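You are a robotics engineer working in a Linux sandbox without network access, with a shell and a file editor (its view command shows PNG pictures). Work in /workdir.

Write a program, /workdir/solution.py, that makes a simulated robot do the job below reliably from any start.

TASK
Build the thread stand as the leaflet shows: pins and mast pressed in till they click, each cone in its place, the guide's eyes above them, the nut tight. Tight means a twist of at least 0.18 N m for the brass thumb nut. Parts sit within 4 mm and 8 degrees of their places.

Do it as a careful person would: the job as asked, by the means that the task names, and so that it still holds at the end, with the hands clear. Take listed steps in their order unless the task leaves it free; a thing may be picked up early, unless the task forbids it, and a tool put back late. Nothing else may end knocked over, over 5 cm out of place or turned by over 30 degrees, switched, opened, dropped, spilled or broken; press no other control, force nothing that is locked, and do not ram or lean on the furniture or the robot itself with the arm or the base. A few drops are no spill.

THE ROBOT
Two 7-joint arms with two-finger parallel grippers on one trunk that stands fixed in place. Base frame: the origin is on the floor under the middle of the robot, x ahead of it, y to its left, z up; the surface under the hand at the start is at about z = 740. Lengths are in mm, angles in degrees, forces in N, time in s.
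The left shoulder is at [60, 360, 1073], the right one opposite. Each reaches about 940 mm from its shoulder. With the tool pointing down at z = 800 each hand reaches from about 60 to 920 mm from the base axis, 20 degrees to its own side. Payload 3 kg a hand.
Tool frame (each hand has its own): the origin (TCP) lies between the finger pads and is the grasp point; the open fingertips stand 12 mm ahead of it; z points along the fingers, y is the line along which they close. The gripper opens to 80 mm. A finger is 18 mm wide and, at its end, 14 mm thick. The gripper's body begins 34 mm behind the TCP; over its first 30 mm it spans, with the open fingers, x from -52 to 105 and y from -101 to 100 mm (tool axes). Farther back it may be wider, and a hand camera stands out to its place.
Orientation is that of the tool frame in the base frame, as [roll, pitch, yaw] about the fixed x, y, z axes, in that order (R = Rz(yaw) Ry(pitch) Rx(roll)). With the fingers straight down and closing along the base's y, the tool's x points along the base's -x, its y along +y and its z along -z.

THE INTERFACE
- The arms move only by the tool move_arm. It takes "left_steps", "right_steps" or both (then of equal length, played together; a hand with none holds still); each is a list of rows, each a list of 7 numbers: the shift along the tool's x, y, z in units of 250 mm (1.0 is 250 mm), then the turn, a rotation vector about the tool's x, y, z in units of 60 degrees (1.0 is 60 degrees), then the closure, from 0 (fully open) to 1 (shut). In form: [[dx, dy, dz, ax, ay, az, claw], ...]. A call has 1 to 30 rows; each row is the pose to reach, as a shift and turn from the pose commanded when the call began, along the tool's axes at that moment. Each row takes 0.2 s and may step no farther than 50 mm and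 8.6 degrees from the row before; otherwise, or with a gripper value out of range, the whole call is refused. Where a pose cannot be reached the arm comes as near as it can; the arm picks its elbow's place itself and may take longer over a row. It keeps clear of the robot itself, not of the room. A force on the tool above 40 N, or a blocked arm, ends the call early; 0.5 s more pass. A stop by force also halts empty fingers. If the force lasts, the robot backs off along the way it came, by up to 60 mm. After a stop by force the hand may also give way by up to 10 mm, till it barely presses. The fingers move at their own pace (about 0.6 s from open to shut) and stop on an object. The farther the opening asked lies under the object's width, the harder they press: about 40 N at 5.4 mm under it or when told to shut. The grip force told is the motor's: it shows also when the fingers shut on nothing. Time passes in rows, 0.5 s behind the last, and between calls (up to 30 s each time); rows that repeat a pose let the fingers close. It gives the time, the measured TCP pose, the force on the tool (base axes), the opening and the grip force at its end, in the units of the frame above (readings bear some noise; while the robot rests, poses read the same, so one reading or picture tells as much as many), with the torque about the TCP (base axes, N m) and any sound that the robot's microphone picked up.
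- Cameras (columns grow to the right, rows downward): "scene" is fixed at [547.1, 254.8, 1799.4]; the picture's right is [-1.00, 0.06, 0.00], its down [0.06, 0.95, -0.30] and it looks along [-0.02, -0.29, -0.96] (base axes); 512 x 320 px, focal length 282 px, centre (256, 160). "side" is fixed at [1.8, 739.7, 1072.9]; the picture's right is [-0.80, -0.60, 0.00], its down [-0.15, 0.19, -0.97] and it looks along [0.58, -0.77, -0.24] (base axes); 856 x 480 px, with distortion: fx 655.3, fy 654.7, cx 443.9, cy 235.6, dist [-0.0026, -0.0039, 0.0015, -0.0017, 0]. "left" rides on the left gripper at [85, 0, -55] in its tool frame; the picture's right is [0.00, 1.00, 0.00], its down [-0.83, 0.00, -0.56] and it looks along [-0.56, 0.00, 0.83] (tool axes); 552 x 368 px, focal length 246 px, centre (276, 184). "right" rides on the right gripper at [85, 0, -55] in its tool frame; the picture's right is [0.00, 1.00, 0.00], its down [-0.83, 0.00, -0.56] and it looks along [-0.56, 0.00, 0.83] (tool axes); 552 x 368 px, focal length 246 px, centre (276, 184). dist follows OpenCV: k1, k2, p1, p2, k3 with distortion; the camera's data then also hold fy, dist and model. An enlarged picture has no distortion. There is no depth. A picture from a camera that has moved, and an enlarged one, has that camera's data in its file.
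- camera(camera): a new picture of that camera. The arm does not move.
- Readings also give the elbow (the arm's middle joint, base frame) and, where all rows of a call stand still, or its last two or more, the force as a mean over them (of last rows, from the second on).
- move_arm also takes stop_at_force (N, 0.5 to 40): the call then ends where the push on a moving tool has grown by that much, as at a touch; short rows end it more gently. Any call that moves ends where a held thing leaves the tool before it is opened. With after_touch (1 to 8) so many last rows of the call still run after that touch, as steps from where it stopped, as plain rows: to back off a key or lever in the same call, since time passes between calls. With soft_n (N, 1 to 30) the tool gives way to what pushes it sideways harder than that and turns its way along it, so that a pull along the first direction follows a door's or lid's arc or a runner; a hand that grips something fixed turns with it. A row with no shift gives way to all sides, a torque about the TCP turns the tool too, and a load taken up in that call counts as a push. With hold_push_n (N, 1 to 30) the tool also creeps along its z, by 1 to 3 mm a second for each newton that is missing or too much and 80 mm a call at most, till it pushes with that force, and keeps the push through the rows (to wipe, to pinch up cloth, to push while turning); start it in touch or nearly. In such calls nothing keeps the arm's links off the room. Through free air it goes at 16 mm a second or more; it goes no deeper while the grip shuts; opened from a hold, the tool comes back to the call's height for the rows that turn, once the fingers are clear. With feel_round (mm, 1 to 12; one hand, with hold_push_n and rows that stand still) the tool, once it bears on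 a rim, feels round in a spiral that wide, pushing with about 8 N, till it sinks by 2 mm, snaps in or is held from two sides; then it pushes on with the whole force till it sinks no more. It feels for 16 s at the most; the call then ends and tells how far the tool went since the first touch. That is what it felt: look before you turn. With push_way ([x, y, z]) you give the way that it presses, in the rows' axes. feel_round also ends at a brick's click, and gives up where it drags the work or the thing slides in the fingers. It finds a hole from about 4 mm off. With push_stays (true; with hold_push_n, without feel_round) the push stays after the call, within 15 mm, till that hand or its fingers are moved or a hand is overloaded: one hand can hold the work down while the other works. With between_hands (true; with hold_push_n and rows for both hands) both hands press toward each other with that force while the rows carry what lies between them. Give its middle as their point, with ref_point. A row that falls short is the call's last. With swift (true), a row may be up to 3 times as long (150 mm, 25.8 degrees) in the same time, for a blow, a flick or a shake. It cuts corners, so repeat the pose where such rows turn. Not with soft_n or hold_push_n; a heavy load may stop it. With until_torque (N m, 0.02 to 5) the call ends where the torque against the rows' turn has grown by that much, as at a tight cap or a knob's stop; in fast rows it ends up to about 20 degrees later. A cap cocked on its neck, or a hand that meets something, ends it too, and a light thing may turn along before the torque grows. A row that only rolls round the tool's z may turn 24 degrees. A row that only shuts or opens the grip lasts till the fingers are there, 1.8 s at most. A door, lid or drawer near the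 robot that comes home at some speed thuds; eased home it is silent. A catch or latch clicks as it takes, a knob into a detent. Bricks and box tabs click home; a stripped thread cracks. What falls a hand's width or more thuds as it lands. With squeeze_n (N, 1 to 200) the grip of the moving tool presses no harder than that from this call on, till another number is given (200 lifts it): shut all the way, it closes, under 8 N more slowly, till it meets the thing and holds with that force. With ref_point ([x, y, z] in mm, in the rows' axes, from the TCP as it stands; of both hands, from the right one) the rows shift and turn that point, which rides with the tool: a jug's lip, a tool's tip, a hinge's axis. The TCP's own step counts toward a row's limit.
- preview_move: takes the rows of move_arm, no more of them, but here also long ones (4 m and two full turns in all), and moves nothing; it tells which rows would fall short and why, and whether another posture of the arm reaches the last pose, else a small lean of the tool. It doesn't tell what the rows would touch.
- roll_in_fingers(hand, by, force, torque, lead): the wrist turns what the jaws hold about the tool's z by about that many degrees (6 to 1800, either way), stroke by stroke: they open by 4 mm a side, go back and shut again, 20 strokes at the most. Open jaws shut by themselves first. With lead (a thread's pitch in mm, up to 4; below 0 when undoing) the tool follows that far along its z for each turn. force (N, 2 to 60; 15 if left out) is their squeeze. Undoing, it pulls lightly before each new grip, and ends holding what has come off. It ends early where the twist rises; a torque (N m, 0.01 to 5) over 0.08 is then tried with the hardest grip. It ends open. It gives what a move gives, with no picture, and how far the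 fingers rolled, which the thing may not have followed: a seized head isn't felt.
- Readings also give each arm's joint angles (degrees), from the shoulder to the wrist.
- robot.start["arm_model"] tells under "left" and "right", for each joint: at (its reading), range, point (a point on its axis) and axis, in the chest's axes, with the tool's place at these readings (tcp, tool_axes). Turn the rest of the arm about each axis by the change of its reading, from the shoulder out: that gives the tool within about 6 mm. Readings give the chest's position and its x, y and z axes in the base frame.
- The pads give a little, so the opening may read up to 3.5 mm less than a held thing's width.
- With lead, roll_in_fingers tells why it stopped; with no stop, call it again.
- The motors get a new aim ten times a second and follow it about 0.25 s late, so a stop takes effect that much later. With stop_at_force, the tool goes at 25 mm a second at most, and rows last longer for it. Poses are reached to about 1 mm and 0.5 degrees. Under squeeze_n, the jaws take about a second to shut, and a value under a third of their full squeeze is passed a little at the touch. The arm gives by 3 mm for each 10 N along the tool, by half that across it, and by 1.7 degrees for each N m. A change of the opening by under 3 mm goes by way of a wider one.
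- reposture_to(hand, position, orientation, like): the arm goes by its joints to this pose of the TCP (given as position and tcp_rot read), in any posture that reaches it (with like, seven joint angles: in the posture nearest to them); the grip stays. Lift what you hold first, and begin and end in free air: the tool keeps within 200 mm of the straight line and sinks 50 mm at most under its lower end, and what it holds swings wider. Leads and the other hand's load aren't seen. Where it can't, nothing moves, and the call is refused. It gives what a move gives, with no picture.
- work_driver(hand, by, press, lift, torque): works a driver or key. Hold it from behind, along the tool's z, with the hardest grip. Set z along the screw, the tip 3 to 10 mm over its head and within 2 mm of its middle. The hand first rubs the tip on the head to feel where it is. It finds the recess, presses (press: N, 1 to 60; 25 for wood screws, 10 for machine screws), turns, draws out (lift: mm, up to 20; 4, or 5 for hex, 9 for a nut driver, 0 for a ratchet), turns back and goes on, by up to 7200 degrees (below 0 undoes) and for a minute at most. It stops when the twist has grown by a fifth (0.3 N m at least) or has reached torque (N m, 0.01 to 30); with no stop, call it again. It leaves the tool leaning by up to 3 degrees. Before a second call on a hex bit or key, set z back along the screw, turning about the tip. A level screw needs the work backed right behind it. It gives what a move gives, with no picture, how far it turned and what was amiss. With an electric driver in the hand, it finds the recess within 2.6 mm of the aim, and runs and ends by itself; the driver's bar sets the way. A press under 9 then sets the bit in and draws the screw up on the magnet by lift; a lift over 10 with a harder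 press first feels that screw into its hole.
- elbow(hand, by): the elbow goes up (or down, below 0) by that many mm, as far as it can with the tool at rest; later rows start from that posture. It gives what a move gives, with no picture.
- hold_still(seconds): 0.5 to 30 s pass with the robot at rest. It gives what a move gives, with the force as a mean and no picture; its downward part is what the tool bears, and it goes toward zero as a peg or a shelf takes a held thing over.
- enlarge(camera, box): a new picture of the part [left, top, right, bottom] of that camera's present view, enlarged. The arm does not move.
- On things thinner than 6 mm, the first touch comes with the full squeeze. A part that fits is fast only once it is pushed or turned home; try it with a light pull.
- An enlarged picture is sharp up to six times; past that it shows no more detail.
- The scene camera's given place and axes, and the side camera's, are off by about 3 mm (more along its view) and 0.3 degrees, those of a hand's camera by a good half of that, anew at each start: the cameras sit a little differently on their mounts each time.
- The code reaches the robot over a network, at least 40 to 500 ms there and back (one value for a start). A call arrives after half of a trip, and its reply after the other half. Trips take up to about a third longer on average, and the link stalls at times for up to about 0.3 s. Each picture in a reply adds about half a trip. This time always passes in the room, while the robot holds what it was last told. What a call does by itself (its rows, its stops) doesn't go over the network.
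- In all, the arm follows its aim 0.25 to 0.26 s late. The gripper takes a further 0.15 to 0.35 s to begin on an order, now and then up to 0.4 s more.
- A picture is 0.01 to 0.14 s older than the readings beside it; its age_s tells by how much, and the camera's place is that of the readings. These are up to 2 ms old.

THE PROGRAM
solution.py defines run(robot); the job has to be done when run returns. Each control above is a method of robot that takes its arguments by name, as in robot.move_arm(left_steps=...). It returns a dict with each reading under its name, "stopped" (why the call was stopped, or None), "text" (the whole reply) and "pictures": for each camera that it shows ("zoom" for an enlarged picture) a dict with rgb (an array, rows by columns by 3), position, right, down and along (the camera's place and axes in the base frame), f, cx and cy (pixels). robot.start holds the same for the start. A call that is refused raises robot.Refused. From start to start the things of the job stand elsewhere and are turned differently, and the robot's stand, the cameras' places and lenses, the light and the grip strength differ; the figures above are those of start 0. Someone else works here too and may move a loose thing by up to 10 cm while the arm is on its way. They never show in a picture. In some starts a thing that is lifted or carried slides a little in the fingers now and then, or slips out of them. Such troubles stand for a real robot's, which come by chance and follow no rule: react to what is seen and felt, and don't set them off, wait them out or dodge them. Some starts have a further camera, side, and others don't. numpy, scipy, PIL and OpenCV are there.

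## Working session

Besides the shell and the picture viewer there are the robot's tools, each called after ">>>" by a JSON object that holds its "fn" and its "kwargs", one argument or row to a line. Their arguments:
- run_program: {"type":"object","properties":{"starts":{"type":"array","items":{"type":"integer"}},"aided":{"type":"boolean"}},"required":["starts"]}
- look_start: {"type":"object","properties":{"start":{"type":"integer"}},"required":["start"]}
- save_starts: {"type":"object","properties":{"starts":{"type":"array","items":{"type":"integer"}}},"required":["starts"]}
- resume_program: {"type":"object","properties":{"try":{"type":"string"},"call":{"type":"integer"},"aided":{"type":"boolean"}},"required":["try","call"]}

Start 0 reads:
time: 0.0
left_position: [528.3, 185.3, 1003.1]
left_tcp_rot: [-180.0, 0.0, -180.0]
left_force: [0.0, 0.3, -0.1]
left_moment: [0.0, 0.0, 0.02]
left_opening: 80.1
left_finger_force: 0.0
left_joint angles: [14.5, -3.3, 6.0, 133.1, 0.4, 50.1, 20.2]
left_elbow: [119.2, 338.6, 1394.0]
right_position: [523.8, -258.8, 1055.4]
right_tcp_rot: [180.0, 0.0, 180.0]
right_force: [0.7, -0.1, 0.5]
right_moment: [0.03, -0.02, 0.0]
right_opening: 80.3
right_finger_force: 0.0
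right_joint angles: [5.7, -11.5, 6.4, 133.9, 1.5, 57.5, 11.1]
right_elbow: [75.0, -348.2, 1397.7]
chest position: [0.1, -0.3, 1072.9]
chest axes: [[1.0, 0.0004, 0.0], [-0.0004, 1.0, 0.0], [0.0, 0.0, 1.0]]
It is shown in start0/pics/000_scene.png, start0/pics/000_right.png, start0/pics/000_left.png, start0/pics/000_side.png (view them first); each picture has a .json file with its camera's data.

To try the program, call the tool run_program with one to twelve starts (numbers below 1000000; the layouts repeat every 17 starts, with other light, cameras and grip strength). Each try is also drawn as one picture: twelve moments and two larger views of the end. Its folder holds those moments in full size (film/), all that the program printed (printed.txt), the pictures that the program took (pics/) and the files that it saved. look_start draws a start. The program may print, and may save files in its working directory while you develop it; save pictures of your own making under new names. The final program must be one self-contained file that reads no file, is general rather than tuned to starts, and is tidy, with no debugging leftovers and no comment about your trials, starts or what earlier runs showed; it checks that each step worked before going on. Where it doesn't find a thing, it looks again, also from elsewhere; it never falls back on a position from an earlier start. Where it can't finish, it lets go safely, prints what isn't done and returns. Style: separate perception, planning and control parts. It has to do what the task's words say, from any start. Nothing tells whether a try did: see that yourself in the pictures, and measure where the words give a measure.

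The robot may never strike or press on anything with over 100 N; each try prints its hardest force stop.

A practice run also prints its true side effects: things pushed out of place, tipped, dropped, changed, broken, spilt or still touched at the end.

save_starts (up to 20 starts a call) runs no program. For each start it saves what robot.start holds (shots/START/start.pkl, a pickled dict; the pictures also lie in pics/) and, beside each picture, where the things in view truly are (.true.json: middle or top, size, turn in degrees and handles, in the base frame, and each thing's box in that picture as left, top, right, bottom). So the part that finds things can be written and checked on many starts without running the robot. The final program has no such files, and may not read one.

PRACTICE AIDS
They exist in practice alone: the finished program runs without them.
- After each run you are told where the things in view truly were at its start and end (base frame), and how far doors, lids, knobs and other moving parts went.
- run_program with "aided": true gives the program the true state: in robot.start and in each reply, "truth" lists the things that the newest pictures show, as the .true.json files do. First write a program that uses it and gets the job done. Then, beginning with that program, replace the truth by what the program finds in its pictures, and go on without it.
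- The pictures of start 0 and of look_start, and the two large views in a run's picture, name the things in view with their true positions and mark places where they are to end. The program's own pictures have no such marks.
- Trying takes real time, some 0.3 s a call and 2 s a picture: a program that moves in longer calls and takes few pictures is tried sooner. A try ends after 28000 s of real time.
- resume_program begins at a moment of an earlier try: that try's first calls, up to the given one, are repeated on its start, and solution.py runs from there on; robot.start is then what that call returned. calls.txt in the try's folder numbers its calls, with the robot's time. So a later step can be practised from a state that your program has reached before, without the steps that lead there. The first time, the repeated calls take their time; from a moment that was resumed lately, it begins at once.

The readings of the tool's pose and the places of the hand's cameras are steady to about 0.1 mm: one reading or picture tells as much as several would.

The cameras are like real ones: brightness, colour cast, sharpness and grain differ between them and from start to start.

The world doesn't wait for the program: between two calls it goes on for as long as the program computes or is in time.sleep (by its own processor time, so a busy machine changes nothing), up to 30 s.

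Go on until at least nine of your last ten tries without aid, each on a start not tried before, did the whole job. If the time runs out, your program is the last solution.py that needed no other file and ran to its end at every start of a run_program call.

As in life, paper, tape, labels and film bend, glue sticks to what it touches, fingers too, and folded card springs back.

```bash
cd /workdir; ls -laR . | head -50; for f in start0/pics/*.json; do echo $f; cat $f; echo; done; nproc; free -g; python3 -V; pip list 2>/dev/null
```

```text
.:
total 16
drwxr-xr-x  4 agent agent 4096 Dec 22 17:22 .
drwxr-xr-x 22 root  root  4096 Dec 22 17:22 ..
drwxr-xr-x  2 agent agent 4096 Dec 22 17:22 pics
drwxr-xr-x  3 agent agent 4096 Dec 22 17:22 start0

./pics:
total 8
drwxr-xr-x 2 agent agent 4096 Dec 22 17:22 .
drwxr-xr-x 4 agent agent 4096 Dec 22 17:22 ..

./start0:
total 12
drwxr-xr-x 3 agent agent 4096 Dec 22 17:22 .
drwxr-xr-x 4 agent agent 4096 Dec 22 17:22 ..
drwxr-xr-x 2 agent agent 4096 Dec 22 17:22 pics

./start0/pics:
total 1280
drwxr-xr-x 2 agent agent   4096 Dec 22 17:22 .
drwxr-xr-x 3 agent agent   4096 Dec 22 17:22 ..
-rw-r--r-- 1 agent agent    191 Jan  1  1970 000_left.json
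-rw-r--r-- 1 agent agent 266758 Jan  1  1970 000_left.png
-rw-r--r-- 1 agent agent    193 Jan  1  1970 000_right.json
-rw-r--r-- 1 agent agent 243166 Jan  1  1970 000_right.png
-rw-r--r-- 1 agent agent    195 Jan  1  1970 000_scene.json
-rw-r--r-- 1 agent agent 244246 Jan  1  1970 000_scene.png
-rw-r--r-- 1 agent agent    275 Jan  1  1970 000_side.json
-rw-r--r-- 1 agent agent 523480 Jan  1  1970 000_side.png
start0/pics/000_left.json
{"position": [442.5, 185.4, 1058.0], "right": [-0.001, 1.0, 0.0006], "down": [0.8267, 0.0005, 0.5626], "along": [0.5626, 0.001, -0.8267], "f": 246.2, "cx": 276.0, "cy": 184.0, "age_s": 0.029}
start0/pics/000_right.json
{"position": [439.2, -258.4, 1111.0], "right": [-0.001, 1.0, 0.0001], "down": [0.8268, 0.0008, 0.5626], "along": [0.5626, 0.0007, -0.8268], "f": 246.2, "cx": 276.0, "cy": 184.0, "age_s": 0.047}
start0/pics/000_scene.json
{"position": [547.1, 254.8, 1799.4], "right": [-0.998, 0.0634, 0.0], "down": [0.0606, 0.9535, -0.2953], "along": [-0.0187, -0.2947, -0.9554], "f": 282.3, "cx": 256.0, "cy": 160.0, "age_s": 0.076}
start0/pics/000_side.json
{"position": [1.8, 739.7, 1072.9], "right": [-0.7986, -0.6019, 0.0], "down": [-0.1467, 0.1946, -0.9699], "along": [0.5838, -0.7745, -0.2436], "f": 655.3, "cx": 443.9, "cy": 235.6, "fy": 654.7, "dist": [-0.0026, -0.0039, 0.0015, -0.0017, 0], "model": "radial", "age_s": 0.053}
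2
               total        used        free      shared  buff/cache   available
Mem:               3           0           3           0           0           3
Swap:              0           0           0
Python 3.13.15
```

View /workdir/start0/pics/000_scene.png

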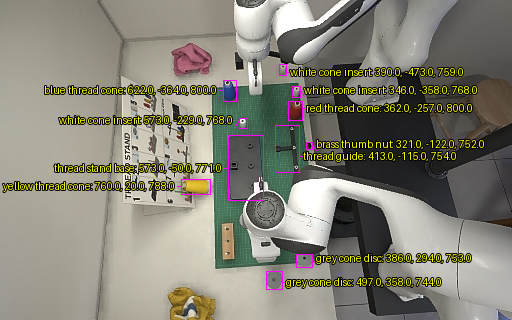

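View /workdir/start0/pics/000_right.png

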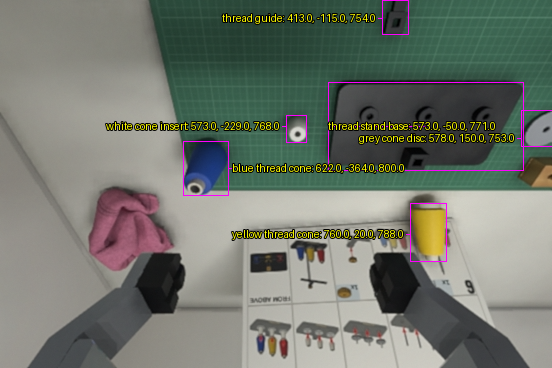

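View /workdir/start0/pics/000_left.png

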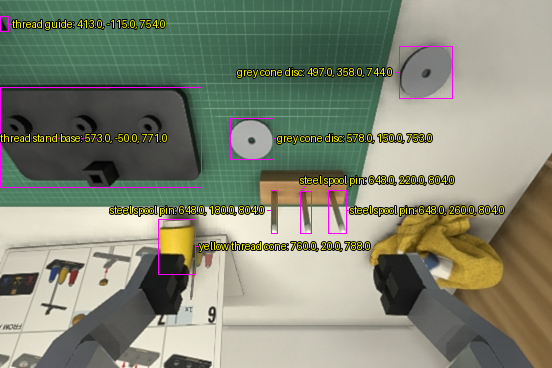

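View /workdir/start0/pics/000_side.png

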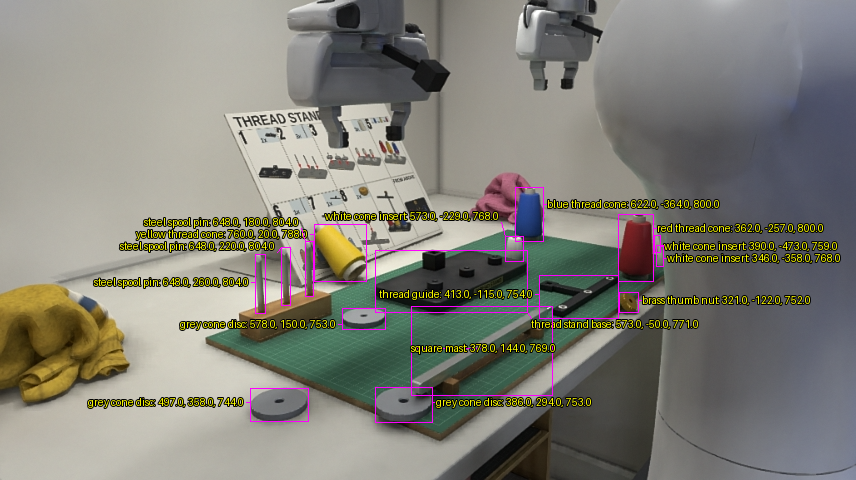

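>>> {"fn": "save_starts", "kwargs": {
  "starts": [0,1,2,3,4,5,6,7,8,9,10,11,12,13,14,15,16]
}}

```text
shots/0: start.pkl, pics/000_scene.true.json, pics/000_right.true.json, pics/000_left.true.json, pics/000_side.true.json
shots/1: start.pkl, pics/000_scene.true.json, pics/000_right.true.json, pics/000_left.true.json, pics/000_side.true.json
shots/2: start.pkl, pics/000_scene.true.json, pics/000_right.true.json, pics/000_left.true.json, pics/000_side.true.json
shots/3: start.pkl, pics/000_scene.true.json, pics/000_right.true.json, pics/000_left.true.json, pics/000_side.true.json
shots/4: start.pkl, pics/000_scene.true.json, pics/000_right.true.json, pics/000_left.true.json, pics/000_side.true.json
shots/5: start.pkl, pics/000_scene.true.json, pics/000_right.true.json, pics/000_left.true.json, pics/000_side.true.json
shots/6: start.pkl, pics/000_scene.true.json, pics/000_right.true.json, pics/000_left.true.json, pics/000_side.true.json
shots/7: start.pkl, pics/000_scene.true.json, pics/000_right.true.json, pics/000_left.true.json, pics/000_side.true.json
shots/8: start.pkl, pics/000_scene.true.json, pics/000_right.true.json, pics/000_left.true.json, pics/000_side.true.json
shots/9: start.pkl, pics/000_scene.true.json, pics/000_right.true.json, pics/000_left.true.json, pics/000_side.true.json
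shots/10: start.pkl, pics/000_scene.true.json, pics/000_right.true.json, pics/000_left.true.json, pics/000_side.true.json
shots/11: start.pkl, pics/000_scene.true.json, pics/000_right.true.json, pics/000_left.true.json, pics/000_side.true.json
shots/12: start.pkl, pics/000_scene.true.json, pics/000_right.true.json, pics/000_left.true.json, pics/000_side.true.json
shots/13: start.pkl, pics/000_scene.true.json, pics/000_right.true.json, pics/000_left.true.json, pics/000_side.true.json
shots/14: start.pkl, pics/000_scene.true.json, pics/000_right.true.json, pics/000_left.true.json, pics/000_side.true.json
shots/15: start.pkl, pics/000_scene.true.json, pics/000_right.true.json, pics/000_left.true.json, pics/000_side.true.json
shots/16: start.pkl, pics/000_scene.true.json, pics/000_right.true.json, pics/000_left.true.json, pics/000_side.true.json
```

```bash
cd /workdir; python3 -c "
import numpy, scipy, cv2, PIL; print(numpy.__version__, scipy.__version__, cv2.__version__, PIL.__version__)"; python3 -c "import matplotlib; print(matplotlib.__version__)"; python3 -c "import sklearn"; python3 -c "import torch"; python3 -c "import numba"; which gcc g++ cc; lscpu | head -20; df -h .
```

```text
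2.3.5 1.16.1 4.12.0 12.3.0
Filesystem      Size  Used Avail Use% Mounted on
/dev/vda        252G  1.4G   80G   2% /Traceback (most recent call last):
  File "<string>", line 1, in <module>
    import matplotlib; print(matplotlib.__version__)
    ^^^^^^^^^^^^^^^^^
ModuleNotFoundError: No module named 'matplotlib'
Traceback (most recent call last):
  File "<string>", line 1, in <module>
    import sklearn
ModuleNotFoundError: No module named 'sklearn'
Traceback (most recent call last):
  File "<string>", line 1, in <module>
    import torch
ModuleNotFoundError: No module named 'torch'
Traceback (most recent call last):
  File "<string>", line 1, in <module>
    import numba
ModuleNotFoundError: No module named 'numba'
which: no gcc in (/usr/local/sbin:/usr/local/bin:/usr/sbin:/usr/bin:/sbin:/bin)
which: no g++ in (/usr/local/sbin:/usr/local/bin:/usr/sbin:/usr/bin:/sbin:/bin)
which: no cc in (/usr/local/sbin:/usr/local/bin:/usr/sbin:/usr/bin:/sbin:/bin)
bash: lscpu: command not found
```

```bash
cd /workdir; ls -la shots/0 shots/0/pics; for f in shots/0/pics/*.true.json; do echo $f; cat $f; echo; done; python3 -c "
import pickle
s=pickle.load(open('shots/0/start.pkl','rb'))
for k,v in s.items():
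    if k!='pictures': print(k,v)
    else:
        for c,p in v.items(): print(c,{a:(b if a!='rgb' else b.shape) for a,b in p.items()})
"
```

```text
shots/0:
total 2892
drwxr-xr-x  3 agent agent    4096 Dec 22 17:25 .
drwxr-xr-x 19 agent agent    4096 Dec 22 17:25 ..
drwxr-xr-x  2 agent agent    4096 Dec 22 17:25 pics
-rw-r--r--  1 agent agent 2948056 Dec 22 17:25 start.pkl

shots/0/pics:
total 1264
drwxr-xr-x 2 agent agent   4096 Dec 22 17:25 .
drwxr-xr-x 3 agent agent   4096 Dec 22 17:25 ..
-rw-r--r-- 1 agent agent    191 Jan  1  1970 000_left.json
-rw-r--r-- 1 agent agent 259954 Jan  1  1970 000_left.png
-rw-r--r-- 1 agent agent   2580 Jan  1  1970 000_left.true.json
-rw-r--r-- 1 agent agent    193 Jan  1  1970 000_right.json
-rw-r--r-- 1 agent agent 240771 Jan  1  1970 000_right.png
-rw-r--r-- 1 agent agent   2529 Jan  1  1970 000_right.true.json
-rw-r--r-- 1 agent agent    195 Jan  1  1970 000_scene.json
-rw-r--r-- 1 agent agent 230209 Jan  1  1970 000_scene.png
-rw-r--r-- 1 agent agent   2673 Jan  1  1970 000_scene.true.json
-rw-r--r-- 1 agent agent    275 Jan  1  1970 000_side.json
-rw-r--r-- 1 agent agent 515978 Jan  1  1970 000_side.png
-rw-r--r-- 1 agent agent   2823 Jan  1  1970 000_side.true.json
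shots/0/pics/000_left.true.json
{"time_s": 0.0, "things": [{"name": "thread stand base", "centre": [573.0, -50.0, 771.0], "size": [250.0, 125.0, 44.0], "yaw": -90.0, "tilt": 0, "foot_top_z": [749.0, 793.0], "box": [0, 87, 201, 187]}, {"name": "grey cone disc", "centre": [386.0, 294.0, 753.0], "size": [56.0, 56.0, 8.0], "yaw": -179.0, "tilt": 0, "foot_top_z": [749.0, 757.0]}, {"name": "white cone insert", "centre": [573.0, -229.0, 768.0], "size": [31.0, 29.0, 38.0], "yaw": 165.0, "tilt": 0, "foot_top_z": [749.0, 787.0]}, {"name": "red thread cone", "centre": [362.0, -257.0, 800.0], "size": [56.0, 56.0, 102.0], "yaw": -15.0, "tilt": 0, "foot_top_z": [749.0, 851.0]}, {"name": "grey cone disc", "centre": [578.0, 150.0, 753.0], "size": [56.0, 56.0, 8.0], "yaw": 165.0, "tilt": 0, "foot_top_z": [749.0, 757.0], "box": [230, 118, 273, 159]}, {"name": "white cone insert", "centre": [390.0, -473.0, 759.0], "size": [31.0, 29.0, 38.0], "yaw": -90.0, "tilt": 0, "foot_top_z": [740.0, 778.0]}, {"name": "yellow thread cone", "centre": [760.0, 20.0, 788.0], "size": [56.0, 56.0, 102.0], "yaw": -153.0, "tilt": 52, "foot_top_z": [729.0, 846.0], "box": [158, 219, 195, 274]}, {"name": "grey cone disc", "centre": [497.0, 358.0, 744.0], "size": [56.0, 56.0, 8.0], "yaw": 72.0, "tilt": 0, "foot_top_z": [740.0, 748.0], "box": [399, 46, 452, 98]}, {"name": "white cone insert", "centre": [346.0, -358.0, 768.0], "size": [31.0, 29.0, 38.0], "yaw": 33.0, "tilt": 0, "foot_top_z": [749.0, 787.0]}, {"name": "blue thread cone", "centre": [622.0, -364.0, 800.0], "size": [56.0, 56.0, 102.0], "yaw": 178.0, "tilt": 0, "foot_top_z": [749.0, 851.0]}, {"name": "thread guide", "centre": [413.0, -115.0, 754.0], "size": [190.0, 83.0, 10.0], "yaw": -90.0, "tilt": 0, "foot_top_z": [749.0, 759.0], "box": [0, 16, 8, 31]},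 {"name": "steel spool pin", "centre": [648.0, 260.0, 804.0], "size": [8.0, 8.0, 100.0], "yaw": -90.0, "tilt": 0, "foot_top_z": [754.0, 854.0], "box": [328, 190, 346, 233]}, {"name": "steel spool pin", "centre": [648.0, 220.0, 804.0], "size": [8.0, 8.0, 100.0], "yaw": -90.0, "tilt": 0, "foot_top_z": [754.0, 854.0], "box": [300, 191, 311, 233]}, {"name": "steel spool pin", "centre": [648.0, 180.0, 804.0], "size": [8.0, 8.0, 100.0], "yaw": -90.0, "tilt": 0, "foot_top_z": [754.0, 854.0], "box": [271, 190, 277, 233]}, {"name": "square mast", "centre": [378.0, 144.0, 769.0], "size": [12.0, 12.0, 282.0], "yaw": 115.0, "tilt": 90, "foot_top_z": [763.0, 775.0]}, {"name": "brass thumb nut", "centre": [321.0, -122.0, 752.0], "size": [28.0, 28.0, 14.0], "yaw": 124.0, "tilt": 48, "foot_top_z": [733.0, 771.0]}]}
shots/0/pics/000_right.true.json
{"time_s": 0.0, "things": [{"name": "thread stand base", "centre": [573.0, -50.0, 771.0], "size": [250.0, 125.0, 44.0], "yaw": -90.0, "tilt": 0, "foot_top_z": [749.0, 793.0], "box": [328, 82, 523, 170]}, {"name": "grey cone disc", "centre": [386.0, 294.0, 753.0], "size": [56.0, 56.0, 8.0], "yaw": -179.0, "tilt": 0, "foot_top_z": [749.0, 757.0]}, {"name": "white cone insert", "centre": [573.0, -229.0, 768.0], "size": [31.0, 29.0, 38.0], "yaw": 165.0, "tilt": 0, "foot_top_z": [749.0, 787.0], "box": [286, 115, 306, 142]}, {"name": "red thread cone", "centre": [362.0, -257.0, 800.0], "size": [56.0, 56.0, 102.0], "yaw": -15.0, "tilt": 0, "foot_top_z": [749.0, 851.0]}, {"name": "grey cone disc", "centre": [578.0, 150.0, 753.0], "size": [56.0, 56.0, 8.0], "yaw": 165.0, "tilt": 0, "foot_top_z": [749.0, 757.0], "box": [521, 110, 552, 146]}, {"name": "white cone insert", "centre": [390.0, -473.0, 759.0], "size": [31.0, 29.0, 38.0], "yaw": -90.0, "tilt":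 0, "foot_top_z": [740.0, 778.0]}, {"name": "yellow thread cone", "centre": [760.0, 20.0, 788.0], "size": [56.0, 56.0, 102.0], "yaw": -153.0, "tilt": 52, "foot_top_z": [729.0, 846.0], "box": [410, 203, 446, 261]}, {"name": "grey cone disc", "centre": [497.0, 358.0, 744.0], "size": [56.0, 56.0, 8.0], "yaw": 72.0, "tilt": 0, "foot_top_z": [740.0, 748.0]}, {"name": "white cone insert", "centre": [346.0, -358.0, 768.0], "size": [31.0, 29.0, 38.0], "yaw": 33.0, "tilt": 0, "foot_top_z": [749.0, 787.0]}, {"name": "blue thread cone", "centre": [622.0, -364.0, 800.0], "size": [56.0, 56.0, 102.0], "yaw": 178.0, "tilt": 0, "foot_top_z": [749.0, 851.0], "box": [183, 141, 228, 195]}, {"name": "thread guide", "centre": [413.0, -115.0, 754.0], "size": [190.0, 83.0, 10.0], "yaw": -90.0, "tilt": 0, "foot_top_z": [749.0, 759.0], "box": [382, 0, 408, 34]}, {"name": "steel spool pin", "centre": [648.0, 260.0, 804.0], "size": [8.0, 8.0, 100.0], "yaw": -90.0, "tilt": 0, "foot_top_z": [754.0, 854.0]}, {"name": "steel spool pin", "centre": [648.0, 220.0, 804.0], "size": [8.0, 8.0, 100.0], "yaw": -90.0, "tilt": 0, "foot_top_z": [754.0, 854.0]}, {"name": "steel spool pin", "centre": [648.0, 180.0, 804.0], "size": [8.0, 8.0, 100.0], "yaw": -90.0, "tilt": 0, "foot_top_z": [754.0, 854.0]}, {"name": "square mast", "centre": [378.0, 144.0, 769.0], "size": [12.0, 12.0, 282.0], "yaw": 115.0, "tilt": 90, "foot_top_z": [763.0, 775.0]}, {"name": "brass thumb nut", "centre": [321.0, -122.0, 752.0], "size": [28.0, 28.0, 14.0], "yaw": 124.0, "tilt": 48, "foot_top_z": [733.0, 771.0]}]}
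shots/0/pics/000_scene.true.json
{"time_s": 0.0, "things": [{"name": "thread stand base", "centre": [573.0, -50.0, 771.0], "size": [250.0, 125.0, 44.0], "yaw": -90.0, "tilt": 0, "foot_top_z": [749.0, 793.0], "box": [228, 135, 263, 200]}, {"name": "grey cone disc", "centre": [386.0, 294.0, 753.0], "size": [56.0, 56.0, 8.0], "yaw": -179.0, "tilt": 0, "foot_top_z": [749.0, 757.0], "box": [296, 254, 312, 267]}, {"name": "white cone insert", "centre": [573.0, -229.0, 768.0], "size": [31.0, 29.0, 38.0], "yaw": 165.0, "tilt": 0, "foot_top_z": [749.0, 787.0], "box": [239, 118, 247, 128]}, {"name": "red thread cone", "centre": [362.0, -257.0, 800.0], "size": [56.0, 56.0, 102.0], "yaw": -15.0, "tilt": 0, "foot_top_z": [749.0, 851.0], "box": [288, 101, 302, 120]}, {"name": "grey cone disc", "centre": [578.0, 150.0, 753.0], "size": [56.0, 56.0, 8.0], "yaw": 165.0, "tilt": 0, "foot_top_z": [749.0, 757.0]}, {"name": "white cone insert", "centre": [390.0, -473.0, 759.0], "size": [31.0, 29.0, 38.0], "yaw": -90.0, "tilt": 0, "foot_top_z": [740.0, 778.0], "box": [279, 64, 286, 75]}, {"name": "yellow thread cone", "centre": [760.0, 20.0, 788.0], "size": [56.0, 56.0, 102.0], "yaw": -153.0, "tilt": 52, "foot_top_z": [729.0, 846.0], "box": [181, 179, 210, 194]}, {"name": "grey cone disc", "centre": [497.0, 358.0, 744.0], "size": [56.0, 56.0, 8.0], "yaw": 72.0, "tilt": 0, "foot_top_z": [740.0, 748.0], "box": [266, 271, 282, 289]}, {"name": "white cone insert", "centre": [346.0, -358.0, 768.0], "size": [31.0, 29.0, 38.0], "yaw": 33.0, "tilt": 0, "foot_top_z": [749.0, 787.0], "box": [292, 86, 300, 97]}, {"name": "blue thread cone", "centre": [622.0, -364.0, 800.0], "size": [56.0, 56.0, 102.0], "yaw": 178.0, "tilt": 0, "foot_top_z": [749.0, 851.0], "box": [223, 80, 236, 101]}, {"name": "thread guide",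 "centre": [413.0, -115.0, 754.0], "size": [190.0, 83.0, 10.0], "yaw": -90.0, "tilt": 0, "foot_top_z": [749.0, 759.0], "box": [275, 125, 299, 172]}, {"name": "steel spool pin", "centre": [648.0, 260.0, 804.0], "size": [8.0, 8.0, 100.0], "yaw": -90.0, "tilt": 0, "foot_top_z": [754.0, 854.0]}, {"name": "steel spool pin", "centre": [648.0, 220.0, 804.0], "size": [8.0, 8.0, 100.0], "yaw": -90.0, "tilt": 0, "foot_top_z": [754.0, 854.0]}, {"name": "steel spool pin", "centre": [648.0, 180.0, 804.0], "size": [8.0, 8.0, 100.0], "yaw": -90.0, "tilt": 0, "foot_top_z": [754.0, 854.0]}, {"name": "square mast", "centre": [378.0, 144.0, 769.0], "size": [12.0, 12.0, 282.0], "yaw": 115.0, "tilt": 90, "foot_top_z": [763.0, 775.0]}, {"name": "brass thumb nut", "centre": [321.0, -122.0, 752.0], "size": [28.0, 28.0, 14.0], "yaw": 124.0, "tilt": 48, "foot_top_z": [733.0, 771.0], "box": [306, 142, 312, 149]}]}
shots/0/pics/000_side.true.json
{"time_s": 0.0, "things": [{"name": "thread stand base", "centre": [573.0, -50.0, 771.0], "size": [250.0, 125.0, 44.0], "yaw": -90.0, "tilt": 0, "foot_top_z": [749.0, 793.0], "box": [375, 250, 527, 312]}, {"name": "grey cone disc", "centre": [386.0, 294.0, 753.0], "size": [56.0, 56.0, 8.0], "yaw": -179.0, "tilt": 0, "foot_top_z": [749.0, 757.0], "box": [375, 387, 432, 422]}, {"name": "white cone insert", "centre": [573.0, -229.0, 768.0], "size": [31.0, 29.0, 38.0], "yaw": 165.0, "tilt": 0, "foot_top_z": [749.0, 787.0], "box": [505, 236, 523, 261]}, {"name": "red thread cone", "centre": [362.0, -257.0, 800.0], "size": [56.0, 56.0, 102.0], "yaw": -15.0, "tilt": 0, "foot_top_z": [749.0, 851.0], "box": [618, 214, 653, 281]}, {"name": "grey cone disc", "centre": [578.0, 150.0, 753.0], "size": [56.0, 56.0, 8.0], "yaw": 165.0, "tilt": 0, "foot_top_z": [749.0, 757.0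], "box": [342, 308, 385, 329]}, {"name": "white cone insert", "centre": [390.0, -473.0, 759.0], "size": [31.0, 29.0, 38.0], "yaw": -90.0, "tilt": 0, "foot_top_z": [740.0, 778.0], "box": [654, 235, 660, 252]}, {"name": "yellow thread cone", "centre": [760.0, 20.0, 788.0], "size": [56.0, 56.0, 102.0], "yaw": -153.0, "tilt": 52, "foot_top_z": [729.0, 846.0], "box": [314, 224, 366, 281]}, {"name": "grey cone disc", "centre": [497.0, 358.0, 744.0], "size": [56.0, 56.0, 8.0], "yaw": 72.0, "tilt": 0, "foot_top_z": [740.0, 748.0], "box": [250, 388, 308, 421]}, {"name": "white cone insert", "centre": [346.0, -358.0, 768.0], "size": [31.0, 29.0, 38.0], "yaw": 33.0, "tilt": 0, "foot_top_z": [749.0, 787.0], "box": [656, 245, 663, 266]}, {"name": "blue thread cone", "centre": [622.0, -364.0, 800.0], "size": [56.0, 56.0, 102.0], "yaw": 178.0, "tilt": 0, "foot_top_z": [749.0, 851.0], "box": [515, 187, 543, 241]}, {"name": "thread guide", "centre": [413.0, -115.0, 754.0], "size": [190.0, 83.0, 10.0], "yaw": -90.0, "tilt": 0, "foot_top_z": [749.0, 759.0], "box": [539, 275, 618, 318]}, {"name": "steel spool pin", "centre": [648.0, 260.0, 804.0], "size": [8.0, 8.0, 100.0], "yaw": -90.0, "tilt": 0, "foot_top_z": [754.0, 854.0], "box": [255, 254, 265, 313]}, {"name": "steel spool pin", "centre": [648.0, 220.0, 804.0], "size": [8.0, 8.0, 100.0], "yaw": -90.0, "tilt": 0, "foot_top_z": [754.0, 854.0], "box": [281, 247, 290, 305]}, {"name": "steel spool pin", "centre": [648.0, 180.0, 804.0], "size": [8.0, 8.0, 100.0], "yaw": -90.0, "tilt": 0, "foot_top_z": [754.0, 854.0], "box": [305, 241, 313, 296]}, {"name": "square mast", "centre": [378.0, 144.0, 769.0], "size": [12.0, 12.0, 282.0], "yaw": 115.0, "tilt": 90, "foot_top_z": [763.0, 775.0], "box": [411, 306, 552, 395]}, {"name": "brass thumb nut",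 "centre": [321.0, -122.0, 752.0], "size": [28.0, 28.0, 14.0], "yaw": 124.0, "tilt": 48, "foot_top_z": [733.0, 771.0], "box": [619, 292, 638, 312]}]}
stopped None
text time: 0.0
left_position: [528.3, 185.3, 1003.1]
left_tcp_rot: [-180.0, 0.0, -180.0]
left_force: [0.0, 0.3, -0.1]
left_moment: [0.0, 0.0, 0.02]
left_opening: 80.1
left_finger_force: 0.0
left_joint angles: [14.5, -3.3, 6.0, 133.1, 0.4, 50.1, 20.2]
left_elbow: [119.2, 338.6, 1394.0]
right_position: [523.8, -258.8, 1055.4]
right_tcp_rot: [180.0, 0.0, 180.0]
right_force: [0.7, -0.1, 0.5]
right_moment: [0.03, -0.02, 0.0]
right_opening: 80.3
right_finger_force: 0.0
right_joint angles: [5.7, -11.5, 6.4, 133.9, 1.5, 57.5, 11.1]
right_elbow: [75.0, -348.2, 1397.7]
chest position: [0.1, -0.3, 1072.9]
chest axes: [[1.0, 0.0004, 0.0], [-0.0004, 1.0, 0.0], [0.0, 0.0, 1.0]]
time 0.0
left_position [528.3, 185.3, 1003.1]
left_tcp_rot [-180.0, 0.0, -180.0]
left_force [0.0, 0.3, -0.1]
left_moment [0.0, 0.0, 0.02]
left_opening 80.1
left_finger_force 0.0
left_joint angles [14.5, -3.3, 6.0, 133.1, 0.4, 50.1, 20.2]
left_elbow [119.2, 338.6, 1394.0]
right_position [523.8, -258.8, 1055.4]
right_tcp_rot [180.0, 0.0, 180.0]
right_force [0.7, -0.1, 0.5]
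right_moment [0.03, -0.02, 0.0]
right_opening 80.3
right_finger_force 0.0
right_joint angles [5.7, -11.5, 6.4, 133.9, 1.5, 57.5, 11.1]
right_elbow [75.0, -348.2, 1397.7]
chest position [0.1, -0.3, 1072.9]
chest axes [[1.0, 0.0004, 0.0], [-0.0004, 1.0, 0.0], [0.0, 0.0, 1.0]]
scene {'position': array([ 547.1,  254.8, 1799.4]), 'right': array([-0.998 ,  0.0634,  0.    ]), 'down': array([ 0.0606,  0.9535, -0.2953]), 'along': array([-0.0187, -0.2947, -0.9554]), 'f': 282.3, 'cx': 256.0, 'cy': 160.0, 'age_s': 0.076, 'rgb': (320, 512, 3)}
right {'position': array([ 439.2, -258.4, 1111. ]), 'right': array([-1.e-03,  1.e+00,  1.e-04]), 'down': array([8.268e-01, 8.000e-04, 5.626e-01]), 'along': array([ 5.626e-01,  7.000e-04, -8.268e-01]), 'f': 246.2, 'cx': 276.0, 'cy': 184.0, 'age_s': 0.047, 'rgb': (368, 552, 3)}
left {'position': array([ 442.5,  185.4, 1058. ]), 'right': array([-1.e-03,  1.e+00,  6.e-04]), 'down': array([8.267e-01, 5.000e-04, 5.626e-01]), 'along': array([ 0.5626,  0.001 , -0.8267]), 'f': 246.2, 'cx': 276.0, 'cy': 184.0, 'age_s': 0.029, 'rgb': (368, 552, 3)}
side {'position': array([   1.8,  739.7, 1072.9]), 'right': array([-0.7986, -0.6019,  0.    ]), 'down': array([-0.1467,  0.1946, -0.9699]), 'along': array([ 0.5838, -0.7745, -0.2436]), 'f': 655.3, 'cx': 443.9, 'cy': 235.6, 'fy': 654.7, 'dist': array([-0.0026, -0.0039,  0.0015, -0.0017,  0.    ]), 'model': 'radial', 'age_s': 0.053, 'rgb': (480, 856, 3)}
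arm_model {'left': {'at': [14.47, -3.28, 5.97, 133.14, 0.44, 50.12, 20.18], 'range': [[-164.0, 164.0], [-99.0, 99.0], [-164.0, 164.0], [6.0, 174.0], [-164.0, 164.0], [-33.0, 179.0], [-209.0, 119.0]], 'point': [[60.0, 360.0, 0.0], [60.0, 360.0, 0.0], [42.5, 364.5, 315.5], [119.7, 335.7, 320.2], [445.7, 215.4, 137.2], [445.7, 215.4, 137.2], [528.4, 185.1, 30.2]], 'axis': [[0.0, 0.0, -1.0], [0.2499, 0.9683, 0.0], [0.0553, -0.0143, -0.9984], [0.3492, 0.937, 0.0059], [-0.7203, 0.2644, 0.6413], [0.3446, 0.9388, 0.0], [0.0, -0.0001, 1.0]], 'slides': [False, False, False, False, False, False, False], 'tcp': [528.3, 185.1, -69.8], 'tool_axes': [[-1.0, -0.0005, 0.0], [-0.0005, 1.0, 0.0001], [0.0, 0.0001, -1.0]]}, 'right': {'at': [5.68, -11.48, 6.39, 133.92, 1.5, 57.5, 11.12], 'range': [[-164.0, 164.0], [-99.0, 99.0], [-164.0, 164.0], [6.0, 174.0], [-164.0, 164.0], [-33.0, 179.0], [-209.0, 119.0]], 'point': [[60.0, -360.0, 0.0], [60.0, -360.0, 0.0], [-2.6, -366.2, 309.7], [76.5, -349.1, 326.0], [437.3, -275.9, 189.2], [437.3, -275.9, 189.2], [523.7, -258.9, 82.3]], 'axis': [[0.0, 0.0, 1.0], [-0.099, 0.9951, 0.0], [-0.198, -0.0197, 0.98], [-0.2068, 0.9781, -0.0221], [0.8275, 0.1628, -0.5373], [-0.1931, 0.9812, 0.0], [0.0001, 0.0, -1.0]], 'slides': [False, False, False, False, False, False, False], 'tcp': [523.7, -258.9, -17.7], 'tool_axes': [[-1.0, -0.0003, -0.0001], [-0.0003, 1.0, 0.0], [0.0001, 0.0, -1.0]]}}
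```

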